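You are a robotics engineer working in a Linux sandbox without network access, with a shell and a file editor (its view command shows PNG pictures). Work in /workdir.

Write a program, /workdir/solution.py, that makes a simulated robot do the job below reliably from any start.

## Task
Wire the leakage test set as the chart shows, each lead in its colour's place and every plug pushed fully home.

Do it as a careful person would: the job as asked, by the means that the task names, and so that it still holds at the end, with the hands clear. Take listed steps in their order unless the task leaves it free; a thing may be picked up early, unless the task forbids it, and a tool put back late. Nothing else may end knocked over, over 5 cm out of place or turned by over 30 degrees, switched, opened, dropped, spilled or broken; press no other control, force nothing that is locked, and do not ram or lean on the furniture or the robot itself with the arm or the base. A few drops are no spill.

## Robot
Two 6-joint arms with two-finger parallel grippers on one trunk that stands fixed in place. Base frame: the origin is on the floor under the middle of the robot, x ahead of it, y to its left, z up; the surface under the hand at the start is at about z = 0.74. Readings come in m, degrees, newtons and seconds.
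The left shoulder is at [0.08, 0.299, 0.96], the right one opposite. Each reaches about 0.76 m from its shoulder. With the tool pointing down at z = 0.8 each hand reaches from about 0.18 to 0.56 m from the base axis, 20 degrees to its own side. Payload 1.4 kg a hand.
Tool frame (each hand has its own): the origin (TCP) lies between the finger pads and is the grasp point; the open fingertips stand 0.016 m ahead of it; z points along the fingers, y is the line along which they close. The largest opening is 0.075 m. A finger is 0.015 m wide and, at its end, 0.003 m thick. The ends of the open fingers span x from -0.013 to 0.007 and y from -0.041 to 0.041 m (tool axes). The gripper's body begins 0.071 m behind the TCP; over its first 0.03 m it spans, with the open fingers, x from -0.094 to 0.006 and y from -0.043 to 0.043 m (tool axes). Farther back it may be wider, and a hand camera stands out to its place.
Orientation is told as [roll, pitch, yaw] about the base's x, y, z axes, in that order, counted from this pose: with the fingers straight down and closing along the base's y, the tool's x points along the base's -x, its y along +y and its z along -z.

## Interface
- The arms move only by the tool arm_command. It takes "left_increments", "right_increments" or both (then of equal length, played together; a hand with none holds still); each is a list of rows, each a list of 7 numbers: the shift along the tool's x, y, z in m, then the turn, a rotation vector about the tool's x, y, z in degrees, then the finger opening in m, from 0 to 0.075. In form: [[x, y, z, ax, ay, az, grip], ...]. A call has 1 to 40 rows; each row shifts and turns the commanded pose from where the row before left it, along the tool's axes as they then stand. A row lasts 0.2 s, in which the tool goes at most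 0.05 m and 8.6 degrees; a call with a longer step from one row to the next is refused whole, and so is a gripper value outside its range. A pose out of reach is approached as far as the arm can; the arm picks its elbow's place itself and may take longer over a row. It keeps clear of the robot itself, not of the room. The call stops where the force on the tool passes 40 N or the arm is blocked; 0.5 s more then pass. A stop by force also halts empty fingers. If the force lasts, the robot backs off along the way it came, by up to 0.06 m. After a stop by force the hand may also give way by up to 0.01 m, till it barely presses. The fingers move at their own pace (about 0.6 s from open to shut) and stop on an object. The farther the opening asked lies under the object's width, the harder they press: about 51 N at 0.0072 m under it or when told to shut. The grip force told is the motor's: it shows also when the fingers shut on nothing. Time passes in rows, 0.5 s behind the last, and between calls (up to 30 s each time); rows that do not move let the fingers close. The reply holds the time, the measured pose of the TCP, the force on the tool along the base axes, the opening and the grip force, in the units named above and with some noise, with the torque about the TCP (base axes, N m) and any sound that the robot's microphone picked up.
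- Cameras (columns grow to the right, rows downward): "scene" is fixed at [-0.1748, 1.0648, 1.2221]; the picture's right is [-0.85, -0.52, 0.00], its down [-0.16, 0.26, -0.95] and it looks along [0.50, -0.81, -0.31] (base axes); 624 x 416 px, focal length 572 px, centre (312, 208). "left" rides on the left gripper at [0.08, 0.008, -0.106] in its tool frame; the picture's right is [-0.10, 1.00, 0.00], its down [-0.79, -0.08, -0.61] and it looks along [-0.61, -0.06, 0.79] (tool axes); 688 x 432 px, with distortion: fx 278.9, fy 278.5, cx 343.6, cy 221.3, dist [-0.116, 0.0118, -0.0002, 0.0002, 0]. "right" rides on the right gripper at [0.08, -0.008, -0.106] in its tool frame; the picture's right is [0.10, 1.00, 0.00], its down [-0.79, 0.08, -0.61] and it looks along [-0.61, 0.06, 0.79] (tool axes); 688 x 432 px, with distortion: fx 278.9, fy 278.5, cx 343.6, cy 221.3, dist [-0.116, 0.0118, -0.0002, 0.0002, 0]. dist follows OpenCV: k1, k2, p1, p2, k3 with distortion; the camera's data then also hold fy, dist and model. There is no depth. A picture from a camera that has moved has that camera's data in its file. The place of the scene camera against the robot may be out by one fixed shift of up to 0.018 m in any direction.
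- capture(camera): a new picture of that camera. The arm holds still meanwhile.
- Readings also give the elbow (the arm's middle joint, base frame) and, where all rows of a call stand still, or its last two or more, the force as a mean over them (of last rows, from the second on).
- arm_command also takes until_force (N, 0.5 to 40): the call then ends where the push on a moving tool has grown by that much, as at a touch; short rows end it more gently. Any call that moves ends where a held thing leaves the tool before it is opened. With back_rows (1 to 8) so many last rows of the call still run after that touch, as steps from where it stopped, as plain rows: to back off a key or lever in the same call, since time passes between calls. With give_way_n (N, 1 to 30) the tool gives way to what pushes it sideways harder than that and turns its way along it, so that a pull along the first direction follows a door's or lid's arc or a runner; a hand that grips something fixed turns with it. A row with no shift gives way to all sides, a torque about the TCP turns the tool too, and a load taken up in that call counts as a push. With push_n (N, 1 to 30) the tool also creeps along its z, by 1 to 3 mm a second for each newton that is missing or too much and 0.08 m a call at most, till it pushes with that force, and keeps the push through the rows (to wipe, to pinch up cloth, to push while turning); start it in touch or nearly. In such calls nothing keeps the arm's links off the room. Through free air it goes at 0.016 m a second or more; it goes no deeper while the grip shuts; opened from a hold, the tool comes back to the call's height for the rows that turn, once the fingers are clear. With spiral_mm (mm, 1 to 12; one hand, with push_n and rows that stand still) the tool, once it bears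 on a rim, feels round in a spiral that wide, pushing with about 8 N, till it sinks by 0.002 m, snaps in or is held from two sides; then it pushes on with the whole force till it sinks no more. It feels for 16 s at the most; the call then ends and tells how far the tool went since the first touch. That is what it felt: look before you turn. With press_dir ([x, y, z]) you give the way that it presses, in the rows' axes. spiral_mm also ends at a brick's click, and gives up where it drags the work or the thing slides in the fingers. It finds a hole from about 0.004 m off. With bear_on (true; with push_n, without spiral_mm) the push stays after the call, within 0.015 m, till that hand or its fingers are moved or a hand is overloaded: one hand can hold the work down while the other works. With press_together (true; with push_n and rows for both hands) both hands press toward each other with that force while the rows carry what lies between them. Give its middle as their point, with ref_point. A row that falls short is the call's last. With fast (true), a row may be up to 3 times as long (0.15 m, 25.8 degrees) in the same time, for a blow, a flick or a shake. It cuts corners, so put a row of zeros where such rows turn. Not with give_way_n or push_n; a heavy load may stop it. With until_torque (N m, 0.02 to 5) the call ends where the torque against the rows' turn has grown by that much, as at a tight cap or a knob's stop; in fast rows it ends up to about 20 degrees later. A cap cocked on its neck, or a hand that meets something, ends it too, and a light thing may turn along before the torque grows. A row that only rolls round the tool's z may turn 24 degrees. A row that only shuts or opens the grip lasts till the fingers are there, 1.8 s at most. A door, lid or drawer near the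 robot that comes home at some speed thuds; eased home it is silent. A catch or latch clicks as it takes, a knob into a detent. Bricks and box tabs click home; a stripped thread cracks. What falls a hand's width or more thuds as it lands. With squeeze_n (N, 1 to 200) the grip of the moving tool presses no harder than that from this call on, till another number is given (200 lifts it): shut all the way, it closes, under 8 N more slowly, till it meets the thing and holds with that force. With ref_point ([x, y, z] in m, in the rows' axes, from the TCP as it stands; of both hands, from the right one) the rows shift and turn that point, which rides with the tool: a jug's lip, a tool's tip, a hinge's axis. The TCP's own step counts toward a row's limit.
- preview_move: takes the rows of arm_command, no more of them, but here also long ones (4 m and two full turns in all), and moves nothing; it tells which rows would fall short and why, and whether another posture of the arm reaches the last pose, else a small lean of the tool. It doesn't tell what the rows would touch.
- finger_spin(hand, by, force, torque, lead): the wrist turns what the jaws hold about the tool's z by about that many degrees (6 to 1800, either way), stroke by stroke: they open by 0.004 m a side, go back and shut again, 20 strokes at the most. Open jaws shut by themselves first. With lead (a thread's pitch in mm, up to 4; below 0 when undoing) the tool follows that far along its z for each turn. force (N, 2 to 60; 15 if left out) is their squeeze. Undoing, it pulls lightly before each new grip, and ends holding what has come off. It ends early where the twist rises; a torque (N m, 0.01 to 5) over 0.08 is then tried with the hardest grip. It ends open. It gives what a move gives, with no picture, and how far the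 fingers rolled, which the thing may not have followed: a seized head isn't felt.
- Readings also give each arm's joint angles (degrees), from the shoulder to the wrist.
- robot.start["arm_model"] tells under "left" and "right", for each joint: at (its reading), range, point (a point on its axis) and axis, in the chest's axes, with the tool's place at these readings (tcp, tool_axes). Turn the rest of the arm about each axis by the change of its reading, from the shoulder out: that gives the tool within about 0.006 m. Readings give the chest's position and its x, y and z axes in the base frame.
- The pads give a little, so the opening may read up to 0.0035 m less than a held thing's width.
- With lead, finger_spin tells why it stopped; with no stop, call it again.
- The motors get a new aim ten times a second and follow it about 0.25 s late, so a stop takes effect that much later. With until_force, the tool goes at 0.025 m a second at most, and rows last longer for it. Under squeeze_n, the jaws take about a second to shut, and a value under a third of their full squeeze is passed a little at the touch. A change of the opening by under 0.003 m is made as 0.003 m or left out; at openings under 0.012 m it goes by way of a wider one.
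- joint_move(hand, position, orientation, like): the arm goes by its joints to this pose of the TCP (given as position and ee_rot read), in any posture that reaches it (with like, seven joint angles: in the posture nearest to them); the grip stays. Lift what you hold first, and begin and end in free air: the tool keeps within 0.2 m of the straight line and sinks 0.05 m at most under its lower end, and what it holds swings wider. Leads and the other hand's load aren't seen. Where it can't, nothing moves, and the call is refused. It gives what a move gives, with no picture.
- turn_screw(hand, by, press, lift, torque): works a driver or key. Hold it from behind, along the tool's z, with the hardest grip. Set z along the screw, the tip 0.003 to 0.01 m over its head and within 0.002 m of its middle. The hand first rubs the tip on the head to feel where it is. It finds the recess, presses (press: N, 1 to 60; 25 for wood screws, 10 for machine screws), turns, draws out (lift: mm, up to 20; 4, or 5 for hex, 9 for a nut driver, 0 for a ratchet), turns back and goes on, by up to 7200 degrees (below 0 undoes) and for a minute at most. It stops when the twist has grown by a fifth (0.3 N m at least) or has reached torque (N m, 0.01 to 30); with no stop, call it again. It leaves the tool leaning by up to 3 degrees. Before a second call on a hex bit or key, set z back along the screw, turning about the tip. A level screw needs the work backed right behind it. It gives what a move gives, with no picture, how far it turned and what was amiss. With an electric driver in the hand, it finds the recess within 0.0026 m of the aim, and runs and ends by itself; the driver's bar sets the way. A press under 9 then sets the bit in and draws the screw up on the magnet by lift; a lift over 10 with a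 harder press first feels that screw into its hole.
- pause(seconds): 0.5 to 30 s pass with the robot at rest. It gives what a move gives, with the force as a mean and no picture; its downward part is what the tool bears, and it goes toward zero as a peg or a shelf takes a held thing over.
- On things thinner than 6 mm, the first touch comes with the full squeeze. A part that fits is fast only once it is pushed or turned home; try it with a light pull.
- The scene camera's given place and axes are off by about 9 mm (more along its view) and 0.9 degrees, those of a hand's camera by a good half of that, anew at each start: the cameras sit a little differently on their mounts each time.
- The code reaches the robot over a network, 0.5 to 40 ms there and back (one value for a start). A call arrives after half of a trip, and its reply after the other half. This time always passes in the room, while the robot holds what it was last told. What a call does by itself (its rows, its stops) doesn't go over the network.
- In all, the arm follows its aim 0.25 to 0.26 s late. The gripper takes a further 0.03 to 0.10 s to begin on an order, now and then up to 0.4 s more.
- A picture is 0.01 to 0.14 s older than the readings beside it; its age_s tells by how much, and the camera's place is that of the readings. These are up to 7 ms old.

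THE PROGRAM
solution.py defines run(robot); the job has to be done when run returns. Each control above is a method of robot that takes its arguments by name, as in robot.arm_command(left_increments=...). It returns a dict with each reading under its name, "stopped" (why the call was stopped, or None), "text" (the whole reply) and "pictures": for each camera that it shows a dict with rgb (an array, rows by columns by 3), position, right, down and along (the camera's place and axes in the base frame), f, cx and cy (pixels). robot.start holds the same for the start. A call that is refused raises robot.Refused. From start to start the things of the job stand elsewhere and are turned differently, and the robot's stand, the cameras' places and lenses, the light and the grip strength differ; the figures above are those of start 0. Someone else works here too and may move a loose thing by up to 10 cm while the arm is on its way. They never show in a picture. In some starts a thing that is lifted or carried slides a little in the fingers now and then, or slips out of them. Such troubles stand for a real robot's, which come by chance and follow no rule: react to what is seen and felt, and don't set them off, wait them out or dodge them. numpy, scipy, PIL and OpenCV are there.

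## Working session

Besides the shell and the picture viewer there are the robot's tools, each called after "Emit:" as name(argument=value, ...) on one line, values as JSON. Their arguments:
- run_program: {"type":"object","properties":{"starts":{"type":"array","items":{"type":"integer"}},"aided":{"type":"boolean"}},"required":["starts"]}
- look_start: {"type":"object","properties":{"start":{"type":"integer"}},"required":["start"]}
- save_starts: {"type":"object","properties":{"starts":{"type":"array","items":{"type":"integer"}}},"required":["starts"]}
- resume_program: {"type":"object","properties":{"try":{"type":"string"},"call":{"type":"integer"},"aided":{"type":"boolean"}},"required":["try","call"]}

Start 0 reads:
clock: 0.0
left_position: [0.3351, 0.2843, 0.9889]
left_ee_rot: [-0.2, -0.4, 0.0]
left_ft_force: [0.8, -0.5, -0.3]
left_wrist_torque: [0.01, -0.02, 0.01]
left_finger_gap: 0.075
left_grasp_force: 0.0
left_joint angles: [2.7, 10.0, 0.0, 91.6, 78.0, 89.8, 2.7]
left_elbow: [0.1258, 0.2971, 1.2198]
right_position: [0.3015, -0.3933, 0.9862]
right_ee_rot: [-0.5, 0.1, -0.2]
right_ft_force: [0.7, -0.5, 0.0]
right_wrist_torque: [0.0, -0.01, -0.01]
right_finger_gap: 0.075
right_grasp_force: 0.0
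right_joint angles: [-17.9, 6.0, 0.0, 96.9, 77.0, 90.5, -17.6]
right_elbow: [0.105, -0.315, 1.2228]
chest position: [-0.0001, -0.0, 0.96]
chest axes: [[1.0, 0.0004, 0.0], [-0.0004, 1.0, 0.0], [0.0, 0.0, 1.0]]
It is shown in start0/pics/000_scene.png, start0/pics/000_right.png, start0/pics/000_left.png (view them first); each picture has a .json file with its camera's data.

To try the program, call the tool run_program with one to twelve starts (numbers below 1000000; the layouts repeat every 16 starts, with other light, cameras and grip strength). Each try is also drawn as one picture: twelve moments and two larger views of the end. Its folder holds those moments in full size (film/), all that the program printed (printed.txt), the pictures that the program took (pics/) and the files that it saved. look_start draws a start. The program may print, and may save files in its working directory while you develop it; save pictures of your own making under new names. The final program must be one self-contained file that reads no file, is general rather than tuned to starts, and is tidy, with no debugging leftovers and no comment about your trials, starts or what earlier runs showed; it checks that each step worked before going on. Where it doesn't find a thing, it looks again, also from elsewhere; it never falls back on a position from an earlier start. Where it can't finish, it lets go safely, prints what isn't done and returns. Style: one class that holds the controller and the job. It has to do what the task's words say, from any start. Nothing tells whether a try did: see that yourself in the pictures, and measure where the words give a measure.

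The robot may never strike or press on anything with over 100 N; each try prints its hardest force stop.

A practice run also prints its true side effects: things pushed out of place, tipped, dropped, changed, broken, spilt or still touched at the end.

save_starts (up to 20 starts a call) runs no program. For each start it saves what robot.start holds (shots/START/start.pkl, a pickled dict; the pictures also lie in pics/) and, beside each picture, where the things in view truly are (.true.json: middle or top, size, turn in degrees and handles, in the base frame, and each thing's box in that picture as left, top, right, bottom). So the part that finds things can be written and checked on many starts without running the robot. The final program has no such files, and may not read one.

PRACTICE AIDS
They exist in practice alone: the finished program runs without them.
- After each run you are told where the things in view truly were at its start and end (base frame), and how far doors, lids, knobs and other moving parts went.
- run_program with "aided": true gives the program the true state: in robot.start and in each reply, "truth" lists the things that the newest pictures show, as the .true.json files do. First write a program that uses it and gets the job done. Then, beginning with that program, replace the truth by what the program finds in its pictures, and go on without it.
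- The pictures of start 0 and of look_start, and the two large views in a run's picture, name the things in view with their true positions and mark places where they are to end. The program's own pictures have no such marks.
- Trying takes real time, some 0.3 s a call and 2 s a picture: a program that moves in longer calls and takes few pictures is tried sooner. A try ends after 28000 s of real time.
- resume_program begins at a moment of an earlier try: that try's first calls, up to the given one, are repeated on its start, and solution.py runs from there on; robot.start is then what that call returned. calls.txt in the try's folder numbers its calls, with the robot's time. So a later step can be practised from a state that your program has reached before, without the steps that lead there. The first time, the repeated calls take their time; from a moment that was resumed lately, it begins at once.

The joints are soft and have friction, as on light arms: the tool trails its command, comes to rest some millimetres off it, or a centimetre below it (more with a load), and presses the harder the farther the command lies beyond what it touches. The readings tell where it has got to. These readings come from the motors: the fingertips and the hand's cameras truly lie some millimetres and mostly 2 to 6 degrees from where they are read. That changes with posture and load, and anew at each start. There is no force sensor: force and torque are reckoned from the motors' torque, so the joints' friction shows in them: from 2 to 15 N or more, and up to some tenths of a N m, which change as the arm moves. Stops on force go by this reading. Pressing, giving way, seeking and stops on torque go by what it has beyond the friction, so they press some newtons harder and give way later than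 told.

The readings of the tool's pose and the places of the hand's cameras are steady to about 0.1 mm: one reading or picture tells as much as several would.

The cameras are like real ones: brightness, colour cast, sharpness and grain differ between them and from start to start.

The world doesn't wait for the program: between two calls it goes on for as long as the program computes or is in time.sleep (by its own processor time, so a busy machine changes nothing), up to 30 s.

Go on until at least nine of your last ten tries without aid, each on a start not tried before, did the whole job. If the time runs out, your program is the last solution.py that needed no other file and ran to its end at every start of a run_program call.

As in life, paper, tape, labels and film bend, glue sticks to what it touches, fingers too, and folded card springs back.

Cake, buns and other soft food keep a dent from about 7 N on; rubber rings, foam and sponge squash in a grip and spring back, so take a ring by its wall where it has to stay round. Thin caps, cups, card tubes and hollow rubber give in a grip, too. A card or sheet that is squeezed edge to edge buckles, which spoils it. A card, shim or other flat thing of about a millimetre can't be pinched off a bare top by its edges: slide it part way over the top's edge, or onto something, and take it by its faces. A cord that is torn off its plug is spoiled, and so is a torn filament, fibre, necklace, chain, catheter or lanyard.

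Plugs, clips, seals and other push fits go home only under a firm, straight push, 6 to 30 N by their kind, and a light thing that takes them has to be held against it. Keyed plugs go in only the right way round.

```bash
cd /workdir; ls -laR . | head -50; for f in start0/pics/*.json; do echo $f; cat $f; echo; done; nproc; free -g; python3 -c "import cv2, scipy, numpy; print(cv2.__version__, scipy.__version__, numpy.__version__)"
```

```text
.:
total 16
drwxr-xr-x  4 agent agent 4096 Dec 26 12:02 .
drwxr-xr-x 22 root  root  4096 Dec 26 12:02 ..
drwxr-xr-x  2 agent agent 4096 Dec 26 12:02 pics
drwxr-xr-x  3 agent agent 4096 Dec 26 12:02 start0

./pics:
total 8
drwxr-xr-x 2 agent agent 4096 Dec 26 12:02 .
drwxr-xr-x 4 agent agent 4096 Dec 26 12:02 ..

./start0:
total 12
drwxr-xr-x 3 agent agent 4096 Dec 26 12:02 .
drwxr-xr-x 4 agent agent 4096 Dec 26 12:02 ..
drwxr-xr-x 2 agent agent 4096 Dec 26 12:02 pics

./start0/pics:
total 1284
drwxr-xr-x 2 agent agent   4096 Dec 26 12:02 .
drwxr-xr-x 3 agent agent   4096 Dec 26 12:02 ..
-rw-r--r-- 1 agent agent    277 Jan  1  1970 000_left.json
-rw-r--r-- 1 agent agent 432214 Jan  1  1970 000_left.png
-rw-r--r-- 1 agent agent    278 Jan  1  1970 000_right.json
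-rw-r--r-- 1 agent agent 426424 Jan  1  1970 000_right.png
-rw-r--r-- 1 agent agent    199 Jan  1  1970 000_scene.json
-rw-r--r-- 1 agent agent 426236 Jan  1  1970 000_scene.png
start0/pics/000_left.json
{"position": [0.2551, 0.2918, 1.0948], "right": [0.0978, 0.9952, -0.0041], "down": [0.7834, -0.0745, 0.6169], "along": [0.6136, -0.0636, -0.787], "f": 278.9, "cx": 343.6, "cy": 221.3, "fy": 278.5, "dist": [-0.116, 0.0118, -0.0002, 0.0002, 0], "model": "radial", "age_s": 0.035}
start0/pics/000_right.json
{"position": [0.2216, -0.4002, 1.0927], "right": [-0.0935, 0.9956, -0.0093], "down": [0.7889, 0.0799, 0.6094], "along": [0.6074, 0.0496, -0.7929], "f": 278.9, "cx": 343.6, "cy": 221.3, "fy": 278.5, "dist": [-0.116, 0.0118, -0.0002, 0.0002, 0], "model": "radial", "age_s": 0.034}
start0/pics/000_scene.json
{"position": [-0.1748, 1.0648, 1.2221], "right": [-0.8522, -0.5232, 0.0], "down": [-0.1621, 0.264, -0.9508], "along": [0.4975, -0.8103, -0.3097], "f": 571.5, "cx": 312.0, "cy": 208.0, "age_s": 0.073}
2
               total        used        free      shared  buff/cache   available
Mem:               3           0           3           0           0           3
Swap:              0           0           0
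4.12.0 1.16.1 2.3.5
```

View /workdir/start0/pics/000_scene.png

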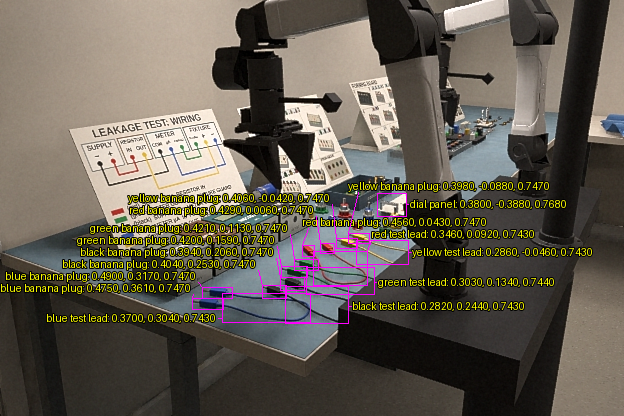

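View /workdir/start0/pics/000_right.png

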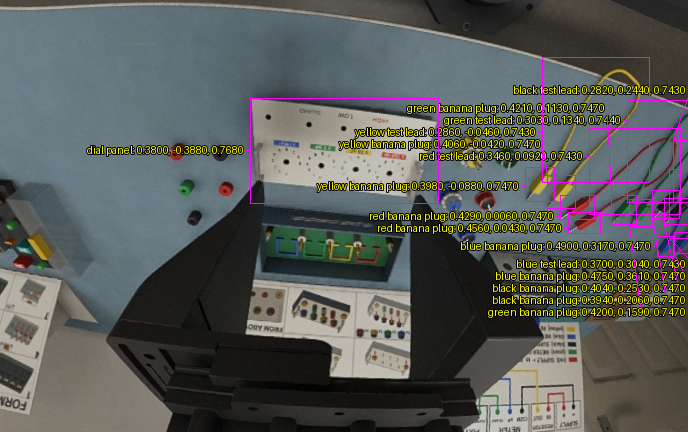

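View /workdir/start0/pics/000_left.png

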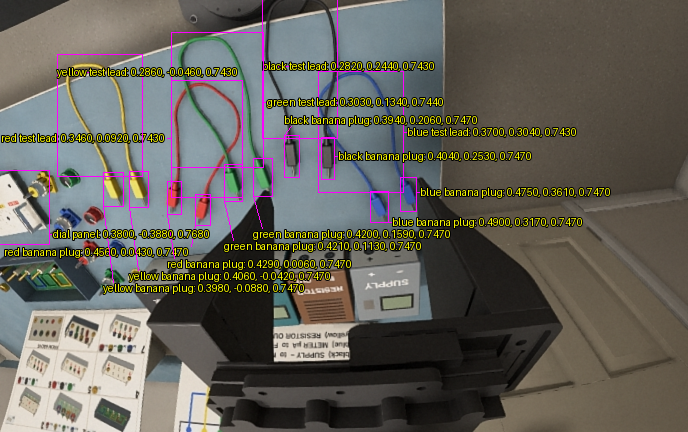

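Emit:
save_starts(starts=[0,1,2,3,4,5,6,7,8,9,10,11,12,13,14,15])

```text
shots/0: start.pkl, pics/000_scene.true.json, pics/000_right.true.json, pics/000_left.true.json
shots/1: start.pkl, pics/000_scene.true.json, pics/000_right.true.json, pics/000_left.true.json
shots/2: start.pkl, pics/000_scene.true.json, pics/000_right.true.json, pics/000_left.true.json
shots/3: start.pkl, pics/000_scene.true.json, pics/000_right.true.json, pics/000_left.true.json
shots/4: start.pkl, pics/000_scene.true.json, pics/000_right.true.json, pics/000_left.true.json
shots/5: start.pkl, pics/000_scene.true.json, pics/000_right.true.json, pics/000_left.true.json
shots/6: start.pkl, pics/000_scene.true.json, pics/000_right.true.json, pics/000_left.true.json
shots/7: start.pkl, pics/000_scene.true.json, pics/000_right.true.json, pics/000_left.true.json
shots/8: start.pkl, pics/000_scene.true.json, pics/000_right.true.json, pics/000_left.true.json
shots/9: start.pkl, pics/000_scene.true.json, pics/000_right.true.json, pics/000_left.true.json
shots/10: start.pkl, pics/000_scene.true.json, pics/000_right.true.json, pics/000_left.true.json
shots/11: start.pkl, pics/000_scene.true.json, pics/000_right.true.json, pics/000_left.true.json
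shots/12: start.pkl, pics/000_scene.true.json, pics/000_right.true.json, pics/000_left.true.json
shots/13: start.pkl, pics/000_scene.true.json, pics/000_right.true.json, pics/000_left.true.json
shots/14: start.pkl, pics/000_scene.true.json, pics/000_right.true.json, pics/000_left.true.json
shots/15: start.pkl, pics/000_scene.true.json, pics/000_right.true.json, pics/000_left.true.json
```

```bash
cd /workdir; ls shots/0 shots/0/pics; for c in scene left right; do cat shots/0/pics/000_$c.true.json; echo; done; python3 -c "
import pickle
d=pickle.load(open('shots/0/start.pkl','rb'))
for k,v in d.items():
    if k=='pictures':
        for c,p in v.items(): print(c,{a:(b if a!='rgb' else b.shape) for a,b in p.items()})
    else: print(k,':',v)
"
```

```text
shots/0:
pics
start.pkl

shots/0/pics:
000_left.json
000_left.png
000_left.true.json
000_right.json
000_right.png
000_right.true.json
000_scene.json
000_scene.png
000_scene.true.json
{"time_s": 0.0, "things": [{"name": "blue test lead", "centre": [0.37, 0.304, 0.743], "corners": [[0.302, 0.309, 0.742], [0.324, 0.256, 0.742], [0.459, 0.307, 0.747], [0.444, 0.351, 0.747]], "top_z": 0.747, "box": [222, 293, 310, 322]}, {"name": "blue banana plug", "centre": [0.475, 0.361, 0.747], "size": [0.014, 0.014, 0.049], "yaw": -72.0, "tilt": 90, "foot_top_z": [0.74, 0.754], "box": [192, 298, 223, 309]}, {"name": "blue banana plug", "centre": [0.49, 0.317, 0.747], "size": [0.014, 0.014, 0.049], "yaw": -72.0, "tilt": 90, "foot_top_z": [0.74, 0.754], "box": [202, 287, 232, 298]}, {"name": "black test lead", "centre": [0.282, 0.244, 0.743], "corners": [[0.215, 0.229, 0.741], [0.362, 0.209, 0.747], [0.372, 0.257, 0.747], [0.228, 0.28, 0.742]], "top_z": 0.747, "box": [285, 286, 348, 323]}, {"name": "black banana plug", "centre": [0.404, 0.253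, 0.747], "size": [0.014, 0.014, 0.049], "yaw": -97.0, "tilt": 90, "foot_top_z": [0.74, 0.754], "box": [262, 285, 286, 298]}, {"name": "black banana plug", "centre": [0.394, 0.206, 0.747], "size": [0.014, 0.014, 0.049], "yaw": -97.0, "tilt": 90, "foot_top_z": [0.74, 0.754], "box": [280, 277, 304, 290]}, {"name": "green test lead", "centre": [0.303, 0.134, 0.744], "corners": [[0.242, 0.16, 0.742], [0.239, 0.108, 0.744], [0.388, 0.115, 0.747], [0.388, 0.158, 0.747]], "top_z": 0.747, "box": [306, 267, 374, 294]}, {"name": "green banana plug", "centre": [0.42, 0.159, 0.747], "size": [0.014, 0.014, 0.049], "yaw": -87.0, "tilt": 90, "foot_top_z": [0.74, 0.754], "box": [281, 266, 307, 277]}, {"name": "green banana plug", "centre": [0.421, 0.113, 0.747], "size": [0.014, 0.014, 0.049], "yaw": -94.0, "tilt": 90, "foot_top_z": [0.74, 0.754], "box": [294, 259, 318, 270]}, {"name": "red test lead", "centre": [0.346, 0.092, 0.743], "corners": [[0.28, 0.104, 0.742], [0.402, 0.024, 0.747], [0.429, 0.062, 0.747], [0.318, 0.149, 0.742]], "top_z": 0.747, "box": [313, 251, 367, 285]}, {"name": "red banana plug", "centre": [0.456, 0.043, 0.747], "size": [0.014, 0.014, 0.049], "yaw": -125.0, "tilt": 90, "foot_top_z": [0.74, 0.754], "box": [302, 245, 314, 256]}, {"name": "red banana plug", "centre": [0.429, 0.006, 0.747], "size": [0.014, 0.014, 0.049], "yaw": -123.0, "tilt": 90, "foot_top_z": [0.74, 0.754], "box": [320, 243, 334, 253]}, {"name": "yellow test lead", "centre": [0.286, -0.046, 0.743], "corners": [[0.221, -0.064, 0.742], [0.366, -0.082, 0.747], [0.374, -0.037, 0.747], [0.235, -0.007, 0.742]], "top_z": 0.747, "box": [356, 240, 408, 264]}, {"name": "yellow banana plug", "centre": [0.406, -0.042, 0.747], "size": [0.014, 0.014, 0.049], "yaw": -99.0, "tilt": 90, "foot_top_z": [0.74, 0.754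], "box": [336, 238, 357, 248]}, {"name": "yellow banana plug", "centre": [0.398, -0.088, 0.747], "size": [0.014, 0.014, 0.049], "yaw": -99.0, "tilt": 90, "foot_top_z": [0.74, 0.754], "box": [348, 233, 369, 243]}, {"name": "dial panel", "centre": [0.38, -0.388, 0.768], "size": [0.22, 0.112, 0.028], "yaw": -90.0, "tilt": 0, "foot_top_z": [0.754, 0.782], "box": [377, 193, 406, 216]}]}
{"time_s": 0.0, "things": [{"name": "blue test lead", "centre": [0.37, 0.304, 0.743], "corners": [[0.302, 0.309, 0.742], [0.324, 0.256, 0.742], [0.459, 0.307, 0.747], [0.444, 0.351, 0.747]], "top_z": 0.747, "box": [318, 71, 403, 192]}, {"name": "blue banana plug", "centre": [0.475, 0.361, 0.747], "size": [0.014, 0.014, 0.049], "yaw": -72.0, "tilt": 90, "foot_top_z": [0.74, 0.754], "box": [400, 177, 416, 211]}, {"name": "blue banana plug", "centre": [0.49, 0.317, 0.747], "size": [0.014, 0.014, 0.049], "yaw": -72.0, "tilt": 90, "foot_top_z": [0.74, 0.754], "box": [370, 191, 388, 222]}, {"name": "black test lead", "centre": [0.282, 0.244, 0.743], "corners": [[0.215, 0.229, 0.741], [0.362, 0.209, 0.747], [0.372, 0.257, 0.747], [0.228, 0.28, 0.742]], "top_z": 0.747, "box": [262, -7, 337, 138]}, {"name": "black banana plug", "centre": [0.404, 0.253, 0.747], "size": [0.014, 0.014, 0.049], "yaw": -97.0, "tilt": 90, "foot_top_z": [0.74, 0.754], "box": [321, 137, 334, 179]}, {"name": "black banana plug", "centre": [0.394, 0.206, 0.747], "size": [0.014, 0.014, 0.049], "yaw": -97.0, "tilt": 90, "foot_top_z": [0.74, 0.754], "box": [284, 135, 299, 177]}, {"name": "green test lead", "centre": [0.303, 0.134, 0.744], "corners": [[0.242, 0.16, 0.742], [0.239, 0.108, 0.744], [0.388, 0.115, 0.747], [0.388, 0.158, 0.747]], "top_z": 0.747, "box": [171, 32, 263, 167]}, {"name": "green banana plug", "centre": [0.42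, 0.159, 0.747], "size": [0.014, 0.014, 0.049], "yaw": -87.0, "tilt": 90, "foot_top_z": [0.74, 0.754], "box": [253, 158, 272, 196]}, {"name": "green banana plug", "centre": [0.421, 0.113, 0.747], "size": [0.014, 0.014, 0.049], "yaw": -94.0, "tilt": 90, "foot_top_z": [0.74, 0.754], "box": [224, 164, 242, 201]}, {"name": "red test lead", "centre": [0.346, 0.092, 0.743], "corners": [[0.28, 0.104, 0.742], [0.402, 0.024, 0.747], [0.429, 0.062, 0.747], [0.318, 0.149, 0.742]], "top_z": 0.747, "box": [171, 80, 242, 197]}, {"name": "red banana plug", "centre": [0.456, 0.043, 0.747], "size": [0.014, 0.014, 0.049], "yaw": -125.0, "tilt": 90, "foot_top_z": [0.74, 0.754], "box": [195, 194, 210, 225]}, {"name": "red banana plug", "centre": [0.429, 0.006, 0.747], "size": [0.014, 0.014, 0.049], "yaw": -123.0, "tilt": 90, "foot_top_z": [0.74, 0.754], "box": [167, 181, 181, 214]}, {"name": "yellow test lead", "centre": [0.286, -0.046, 0.743], "corners": [[0.221, -0.064, 0.742], [0.366, -0.082, 0.747], [0.374, -0.037, 0.747], [0.235, -0.007, 0.742]], "top_z": 0.747, "box": [57, 54, 142, 176]}, {"name": "yellow banana plug", "centre": [0.406, -0.042, 0.747], "size": [0.014, 0.014, 0.049], "yaw": -99.0, "tilt": 90, "foot_top_z": [0.74, 0.754], "box": [129, 171, 148, 207]}, {"name": "yellow banana plug", "centre": [0.398, -0.088, 0.747], "size": [0.014, 0.014, 0.049], "yaw": -99.0, "tilt": 90, "foot_top_z": [0.74, 0.754], "box": [103, 172, 123, 206]}, {"name": "dial panel", "centre": [0.38, -0.388, 0.768], "size": [0.22, 0.112, 0.028], "yaw": -90.0, "tilt": 0, "foot_top_z": [0.754, 0.782], "box": [-24, 170, 49, 244]}]}
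{"time_s": 0.0, "things": [{"name": "blue test lead", "centre": [0.37, 0.304, 0.743], "corners": [[0.302, 0.309, 0.742], [0.324, 0.256, 0.742], [0.459, 0.307, 0.747], [0.444, 0.351, 0.747]], "top_z": 0.747, "box": [669, 169, 713, 238]}, {"name": "blue banana plug", "centre": [0.475, 0.361, 0.747], "size": [0.014, 0.014, 0.049], "yaw": -72.0, "tilt": 90, "foot_top_z": [0.74, 0.754], "box": [674, 232, 690, 253]}, {"name": "blue banana plug", "centre": [0.49, 0.317, 0.747], "size": [0.014, 0.014, 0.049], "yaw": -72.0, "tilt": 90, "foot_top_z": [0.74, 0.754], "box": [657, 236, 673, 256]}, {"name": "black test lead", "centre": [0.282, 0.244, 0.743], "corners": [[0.215, 0.229, 0.741], [0.362, 0.209, 0.747], [0.372, 0.257, 0.747], [0.228, 0.28, 0.742]], "top_z": 0.747, "box": [673, 140, 713, 202]}, {"name": "black banana plug", "centre": [0.404, 0.253, 0.747], "size": [0.014, 0.014, 0.049], "yaw": -97.0, "tilt": 90, "foot_top_z": [0.74, 0.754], "box": [664, 198, 690, 224]}, {"name": "black banana plug", "centre": [0.394, 0.206, 0.747], "size": [0.014, 0.014, 0.049], "yaw": -97.0, "tilt": 90, "foot_top_z": [0.74, 0.754], "box": [652, 190, 679, 218]}, {"name": "green test lead", "centre": [0.303, 0.134, 0.744], "corners": [[0.242, 0.16, 0.742], [0.239, 0.108, 0.744], [0.388, 0.115, 0.747], [0.388, 0.158, 0.747]], "top_z": 0.747, "box": [627, 100, 713, 202]}, {"name": "green banana plug", "centre": [0.42, 0.159, 0.747], "size": [0.014, 0.014, 0.049], "yaw": -87.0, "tilt": 90, "foot_top_z": [0.74, 0.754], "box": [629, 199, 652, 226]}, {"name": "green banana plug", "centre": [0.421, 0.113, 0.747], "size": [0.014, 0.014, 0.049], "yaw": -94.0, "tilt": 90, "foot_top_z": [0.74, 0.754], "box": [611, 195, 636, 224]}, {"name": "red test lead", "centre": [0.346, 0.092, 0.743], "corners": [[0.28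, 0.104, 0.742], [0.402, 0.024, 0.747], [0.429, 0.062, 0.747], [0.318, 0.149, 0.742]], "top_z": 0.747, "box": [589, 128, 680, 214]}, {"name": "red banana plug", "centre": [0.456, 0.043, 0.747], "size": [0.014, 0.014, 0.049], "yaw": -125.0, "tilt": 90, "foot_top_z": [0.74, 0.754], "box": [568, 212, 600, 233]}, {"name": "red banana plug", "centre": [0.429, 0.006, 0.747], "size": [0.014, 0.014, 0.049], "yaw": -123.0, "tilt": 90, "foot_top_z": [0.74, 0.754], "box": [560, 195, 594, 219]}, {"name": "yellow test lead", "centre": [0.286, -0.046, 0.743], "corners": [[0.221, -0.064, 0.742], [0.366, -0.082, 0.747], [0.374, -0.037, 0.747], [0.235, -0.007, 0.742]], "top_z": 0.747, "box": [542, 57, 649, 182]}, {"name": "yellow banana plug", "centre": [0.406, -0.042, 0.747], "size": [0.014, 0.014, 0.049], "yaw": -99.0, "tilt": 90, "foot_top_z": [0.74, 0.754], "box": [547, 175, 575, 208]}, {"name": "yellow banana plug", "centre": [0.398, -0.088, 0.747], "size": [0.014, 0.014, 0.049], "yaw": -99.0, "tilt": 90, "foot_top_z": [0.74, 0.754], "box": [525, 167, 554, 201]}, {"name": "dial panel", "centre": [0.38, -0.388, 0.768], "size": [0.22, 0.112, 0.028], "yaw": -90.0, "tilt": 0, "foot_top_z": [0.754, 0.782], "box": [250, 98, 438, 203]}]}
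stopped : None
text : clock: 0.0
left_position: [0.3351, 0.2843, 0.9889]
left_ee_rot: [-0.2, -0.4, 0.0]
left_ft_force: [0.8, -0.5, -0.3]
left_wrist_torque: [0.01, -0.02, 0.01]
left_finger_gap: 0.075
left_grasp_force: 0.0
left_joint angles: [2.7, 10.0, 0.0, 91.6, 78.0, 89.8, 2.7]
left_elbow: [0.1258, 0.2971, 1.2198]
right_position: [0.3015, -0.3933, 0.9862]
right_ee_rot: [-0.5, 0.1, -0.2]
right_ft_force: [0.7, -0.5, 0.0]
right_wrist_torque: [0.0, -0.01, -0.01]
right_finger_gap: 0.075
right_grasp_force: 0.0
right_joint angles: [-17.9, 6.0, 0.0, 96.9, 77.0, 90.5, -17.6]
right_elbow: [0.105, -0.315, 1.2228]
chest position: [-0.0001, -0.0, 0.96]
chest axes: [[1.0, 0.0004, 0.0], [-0.0004, 1.0, 0.0], [0.0, 0.0, 1.0]]
clock : 0.0
left_position : [0.3351, 0.2843, 0.9889]
left_ee_rot : [-0.2, -0.4, 0.0]
left_ft_force : [0.8, -0.5, -0.3]
left_wrist_torque : [0.01, -0.02, 0.01]
left_finger_gap : 0.075
left_grasp_force : 0.0
left_joint angles : [2.7, 10.0, 0.0, 91.6, 78.0, 89.8, 2.7]
left_elbow : [0.1258, 0.2971, 1.2198]
right_position : [0.3015, -0.3933, 0.9862]
right_ee_rot : [-0.5, 0.1, -0.2]
right_ft_force : [0.7, -0.5, 0.0]
right_wrist_torque : [0.0, -0.01, -0.01]
right_finger_gap : 0.075
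right_grasp_force : 0.0
right_joint angles : [-17.9, 6.0, 0.0, 96.9, 77.0, 90.5, -17.6]
right_elbow : [0.105, -0.315, 1.2228]
chest position : [-0.0001, -0.0, 0.96]
chest axes : [[1.0, 0.0004, 0.0], [-0.0004, 1.0, 0.0], [0.0, 0.0, 1.0]]
scene {'position': array([-0.1748,  1.0648,  1.2221]), 'right': array([-0.8522, -0.5232,  0.    ]), 'down': array([-0.1621,  0.264 , -0.9508]), 'along': array([ 0.4975, -0.8103, -0.3097]), 'f': 571.5, 'cx': 312.0, 'cy': 208.0, 'age_s': 0.073, 'rgb': (416, 624, 3)}
right {'position': array([ 0.2216, -0.4002,  1.0927]), 'right': array([-0.0935,  0.9956, -0.0093]), 'down': array([0.7889, 0.0799, 0.6094]), 'along': array([ 0.6074,  0.0496, -0.7929]), 'f': 278.9, 'cx': 343.6, 'cy': 221.3, 'fy': 278.5, 'dist': array([-0.116 ,  0.0118, -0.0002,  0.0002,  0.    ]), 'model': 'radial', 'age_s': 0.034, 'rgb': (432, 688, 3)}
left {'position': array([0.2551, 0.2918, 1.0948]), 'right': array([ 0.0978,  0.9952, -0.0041]), 'down': array([ 0.7834, -0.0745,  0.6169]), 'along': array([ 0.6136, -0.0636, -0.787 ]), 'f': 278.9, 'cx': 343.6, 'cy': 221.3, 'fy': 278.5, 'dist': array([-0.116 ,  0.0118, -0.0002,  0.0002,  0.    ]), 'model': 'radial', 'age_s': 0.035, 'rgb': (432, 688, 3)}
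arm_model : {'left': {'at': [2.75, 10.02, 0.0, 91.61, 77.97, 89.81, 2.72], 'range': [[-148.0, 173.0], [-88.0, 118.0], [0.0, 0.0], [2.0, 175.0], [-88.0, 88.0], [2.0, 178.0], [-118.0, 118.0]], 'point': [[0.06, 0.3, -0.0409], [0.08, 0.299, 0.0], [0.08, 0.299, 0.0], [0.1258, 0.2968, 0.26], [0.3776, 0.2847, 0.2694], [0.4176, 0.2828, 0.1957], [0.3784, 0.2846, 0.1601]], 'axis': [[0.0, 0.0, -1.0], [0.0479, 0.9989, 0.0], [0.0, 0.0, 0.0], [0.0479, 0.9989, 0.0], [0.0479, 0.9989, 0.0], [0.9988, -0.0479, 0.0071], [-0.0069, 0.0036, 1.0]], 'slides': [False, False, False, False, False, False, False], 'tcp': [0.3353, 0.2842, 0.0288], 'tool_axes': [[-1.0, 0.0005, -0.0069], [0.0006, 1.0, -0.0036], [0.0069, -0.0036, -1.0]]}, 'right': {'at': [-17.86, 6.01, 0.0, 96.89, 77.03, 90.5, -17.63], 'range': [[-148.0, 173.0], [-88.0, 118.0], [0.0, 0.0], [2.0, 175.0], [-88.0, 88.0], [2.0, 178.0], [-118.0, 118.0]], 'point': [[0.06, -0.3, -0.0409], [0.079, -0.3061, 0.0], [0.079, -0.3061, 0.0], [0.1054, -0.3146, 0.2625], [0.3454, -0.392, 0.2663], [0.3831, -0.4041, 0.1924], [0.3454, -0.3923, 0.157]], 'axis': [[0.0, 0.0, 1.0], [0.3067, 0.9518, 0.0], [0.0, 0.0, 0.0], [0.3067, 0.9518, 0.0], [0.3067, 0.9518, 0.0], [-0.9518, 0.3067, -0.0012], [-0.0015, -0.0086, -1.0]], 'slides': [False, False, False, False, False, False, False], 'tcp': [0.3012, -0.3933, 0.0261], 'tool_axes': [[-1.0, 0.0041, 0.0015], [0.004, 1.0, -0.0086], [-0.0015, -0.0086, -1.0]]}}
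```

```bash
cd /workdir; mkdir -p v; python3 -c "
import cv2, numpy as np
for cam in ['scene','left','right']:
  for g in range(4):
    ims=[cv2.imread(f'shots/{i}/pics/000_{cam}.png') for i in range(g*4,g*4+4)]
    m=np.vstack([np.hstack(ims[:2]),np.hstack(ims[2:])])
    cv2.imwrite(f'v/m_{cam}_{g}.png',m)
im=cv2.imread('shots/0/pics/000_scene.png')
cv2.imwrite('v/s0.png',cv2.resize(im[90:350,40:440],None,fx=3.5,fy=3.5,interpolation=cv2.INTER_CUBIC))
"
```

```text
(no output)
```

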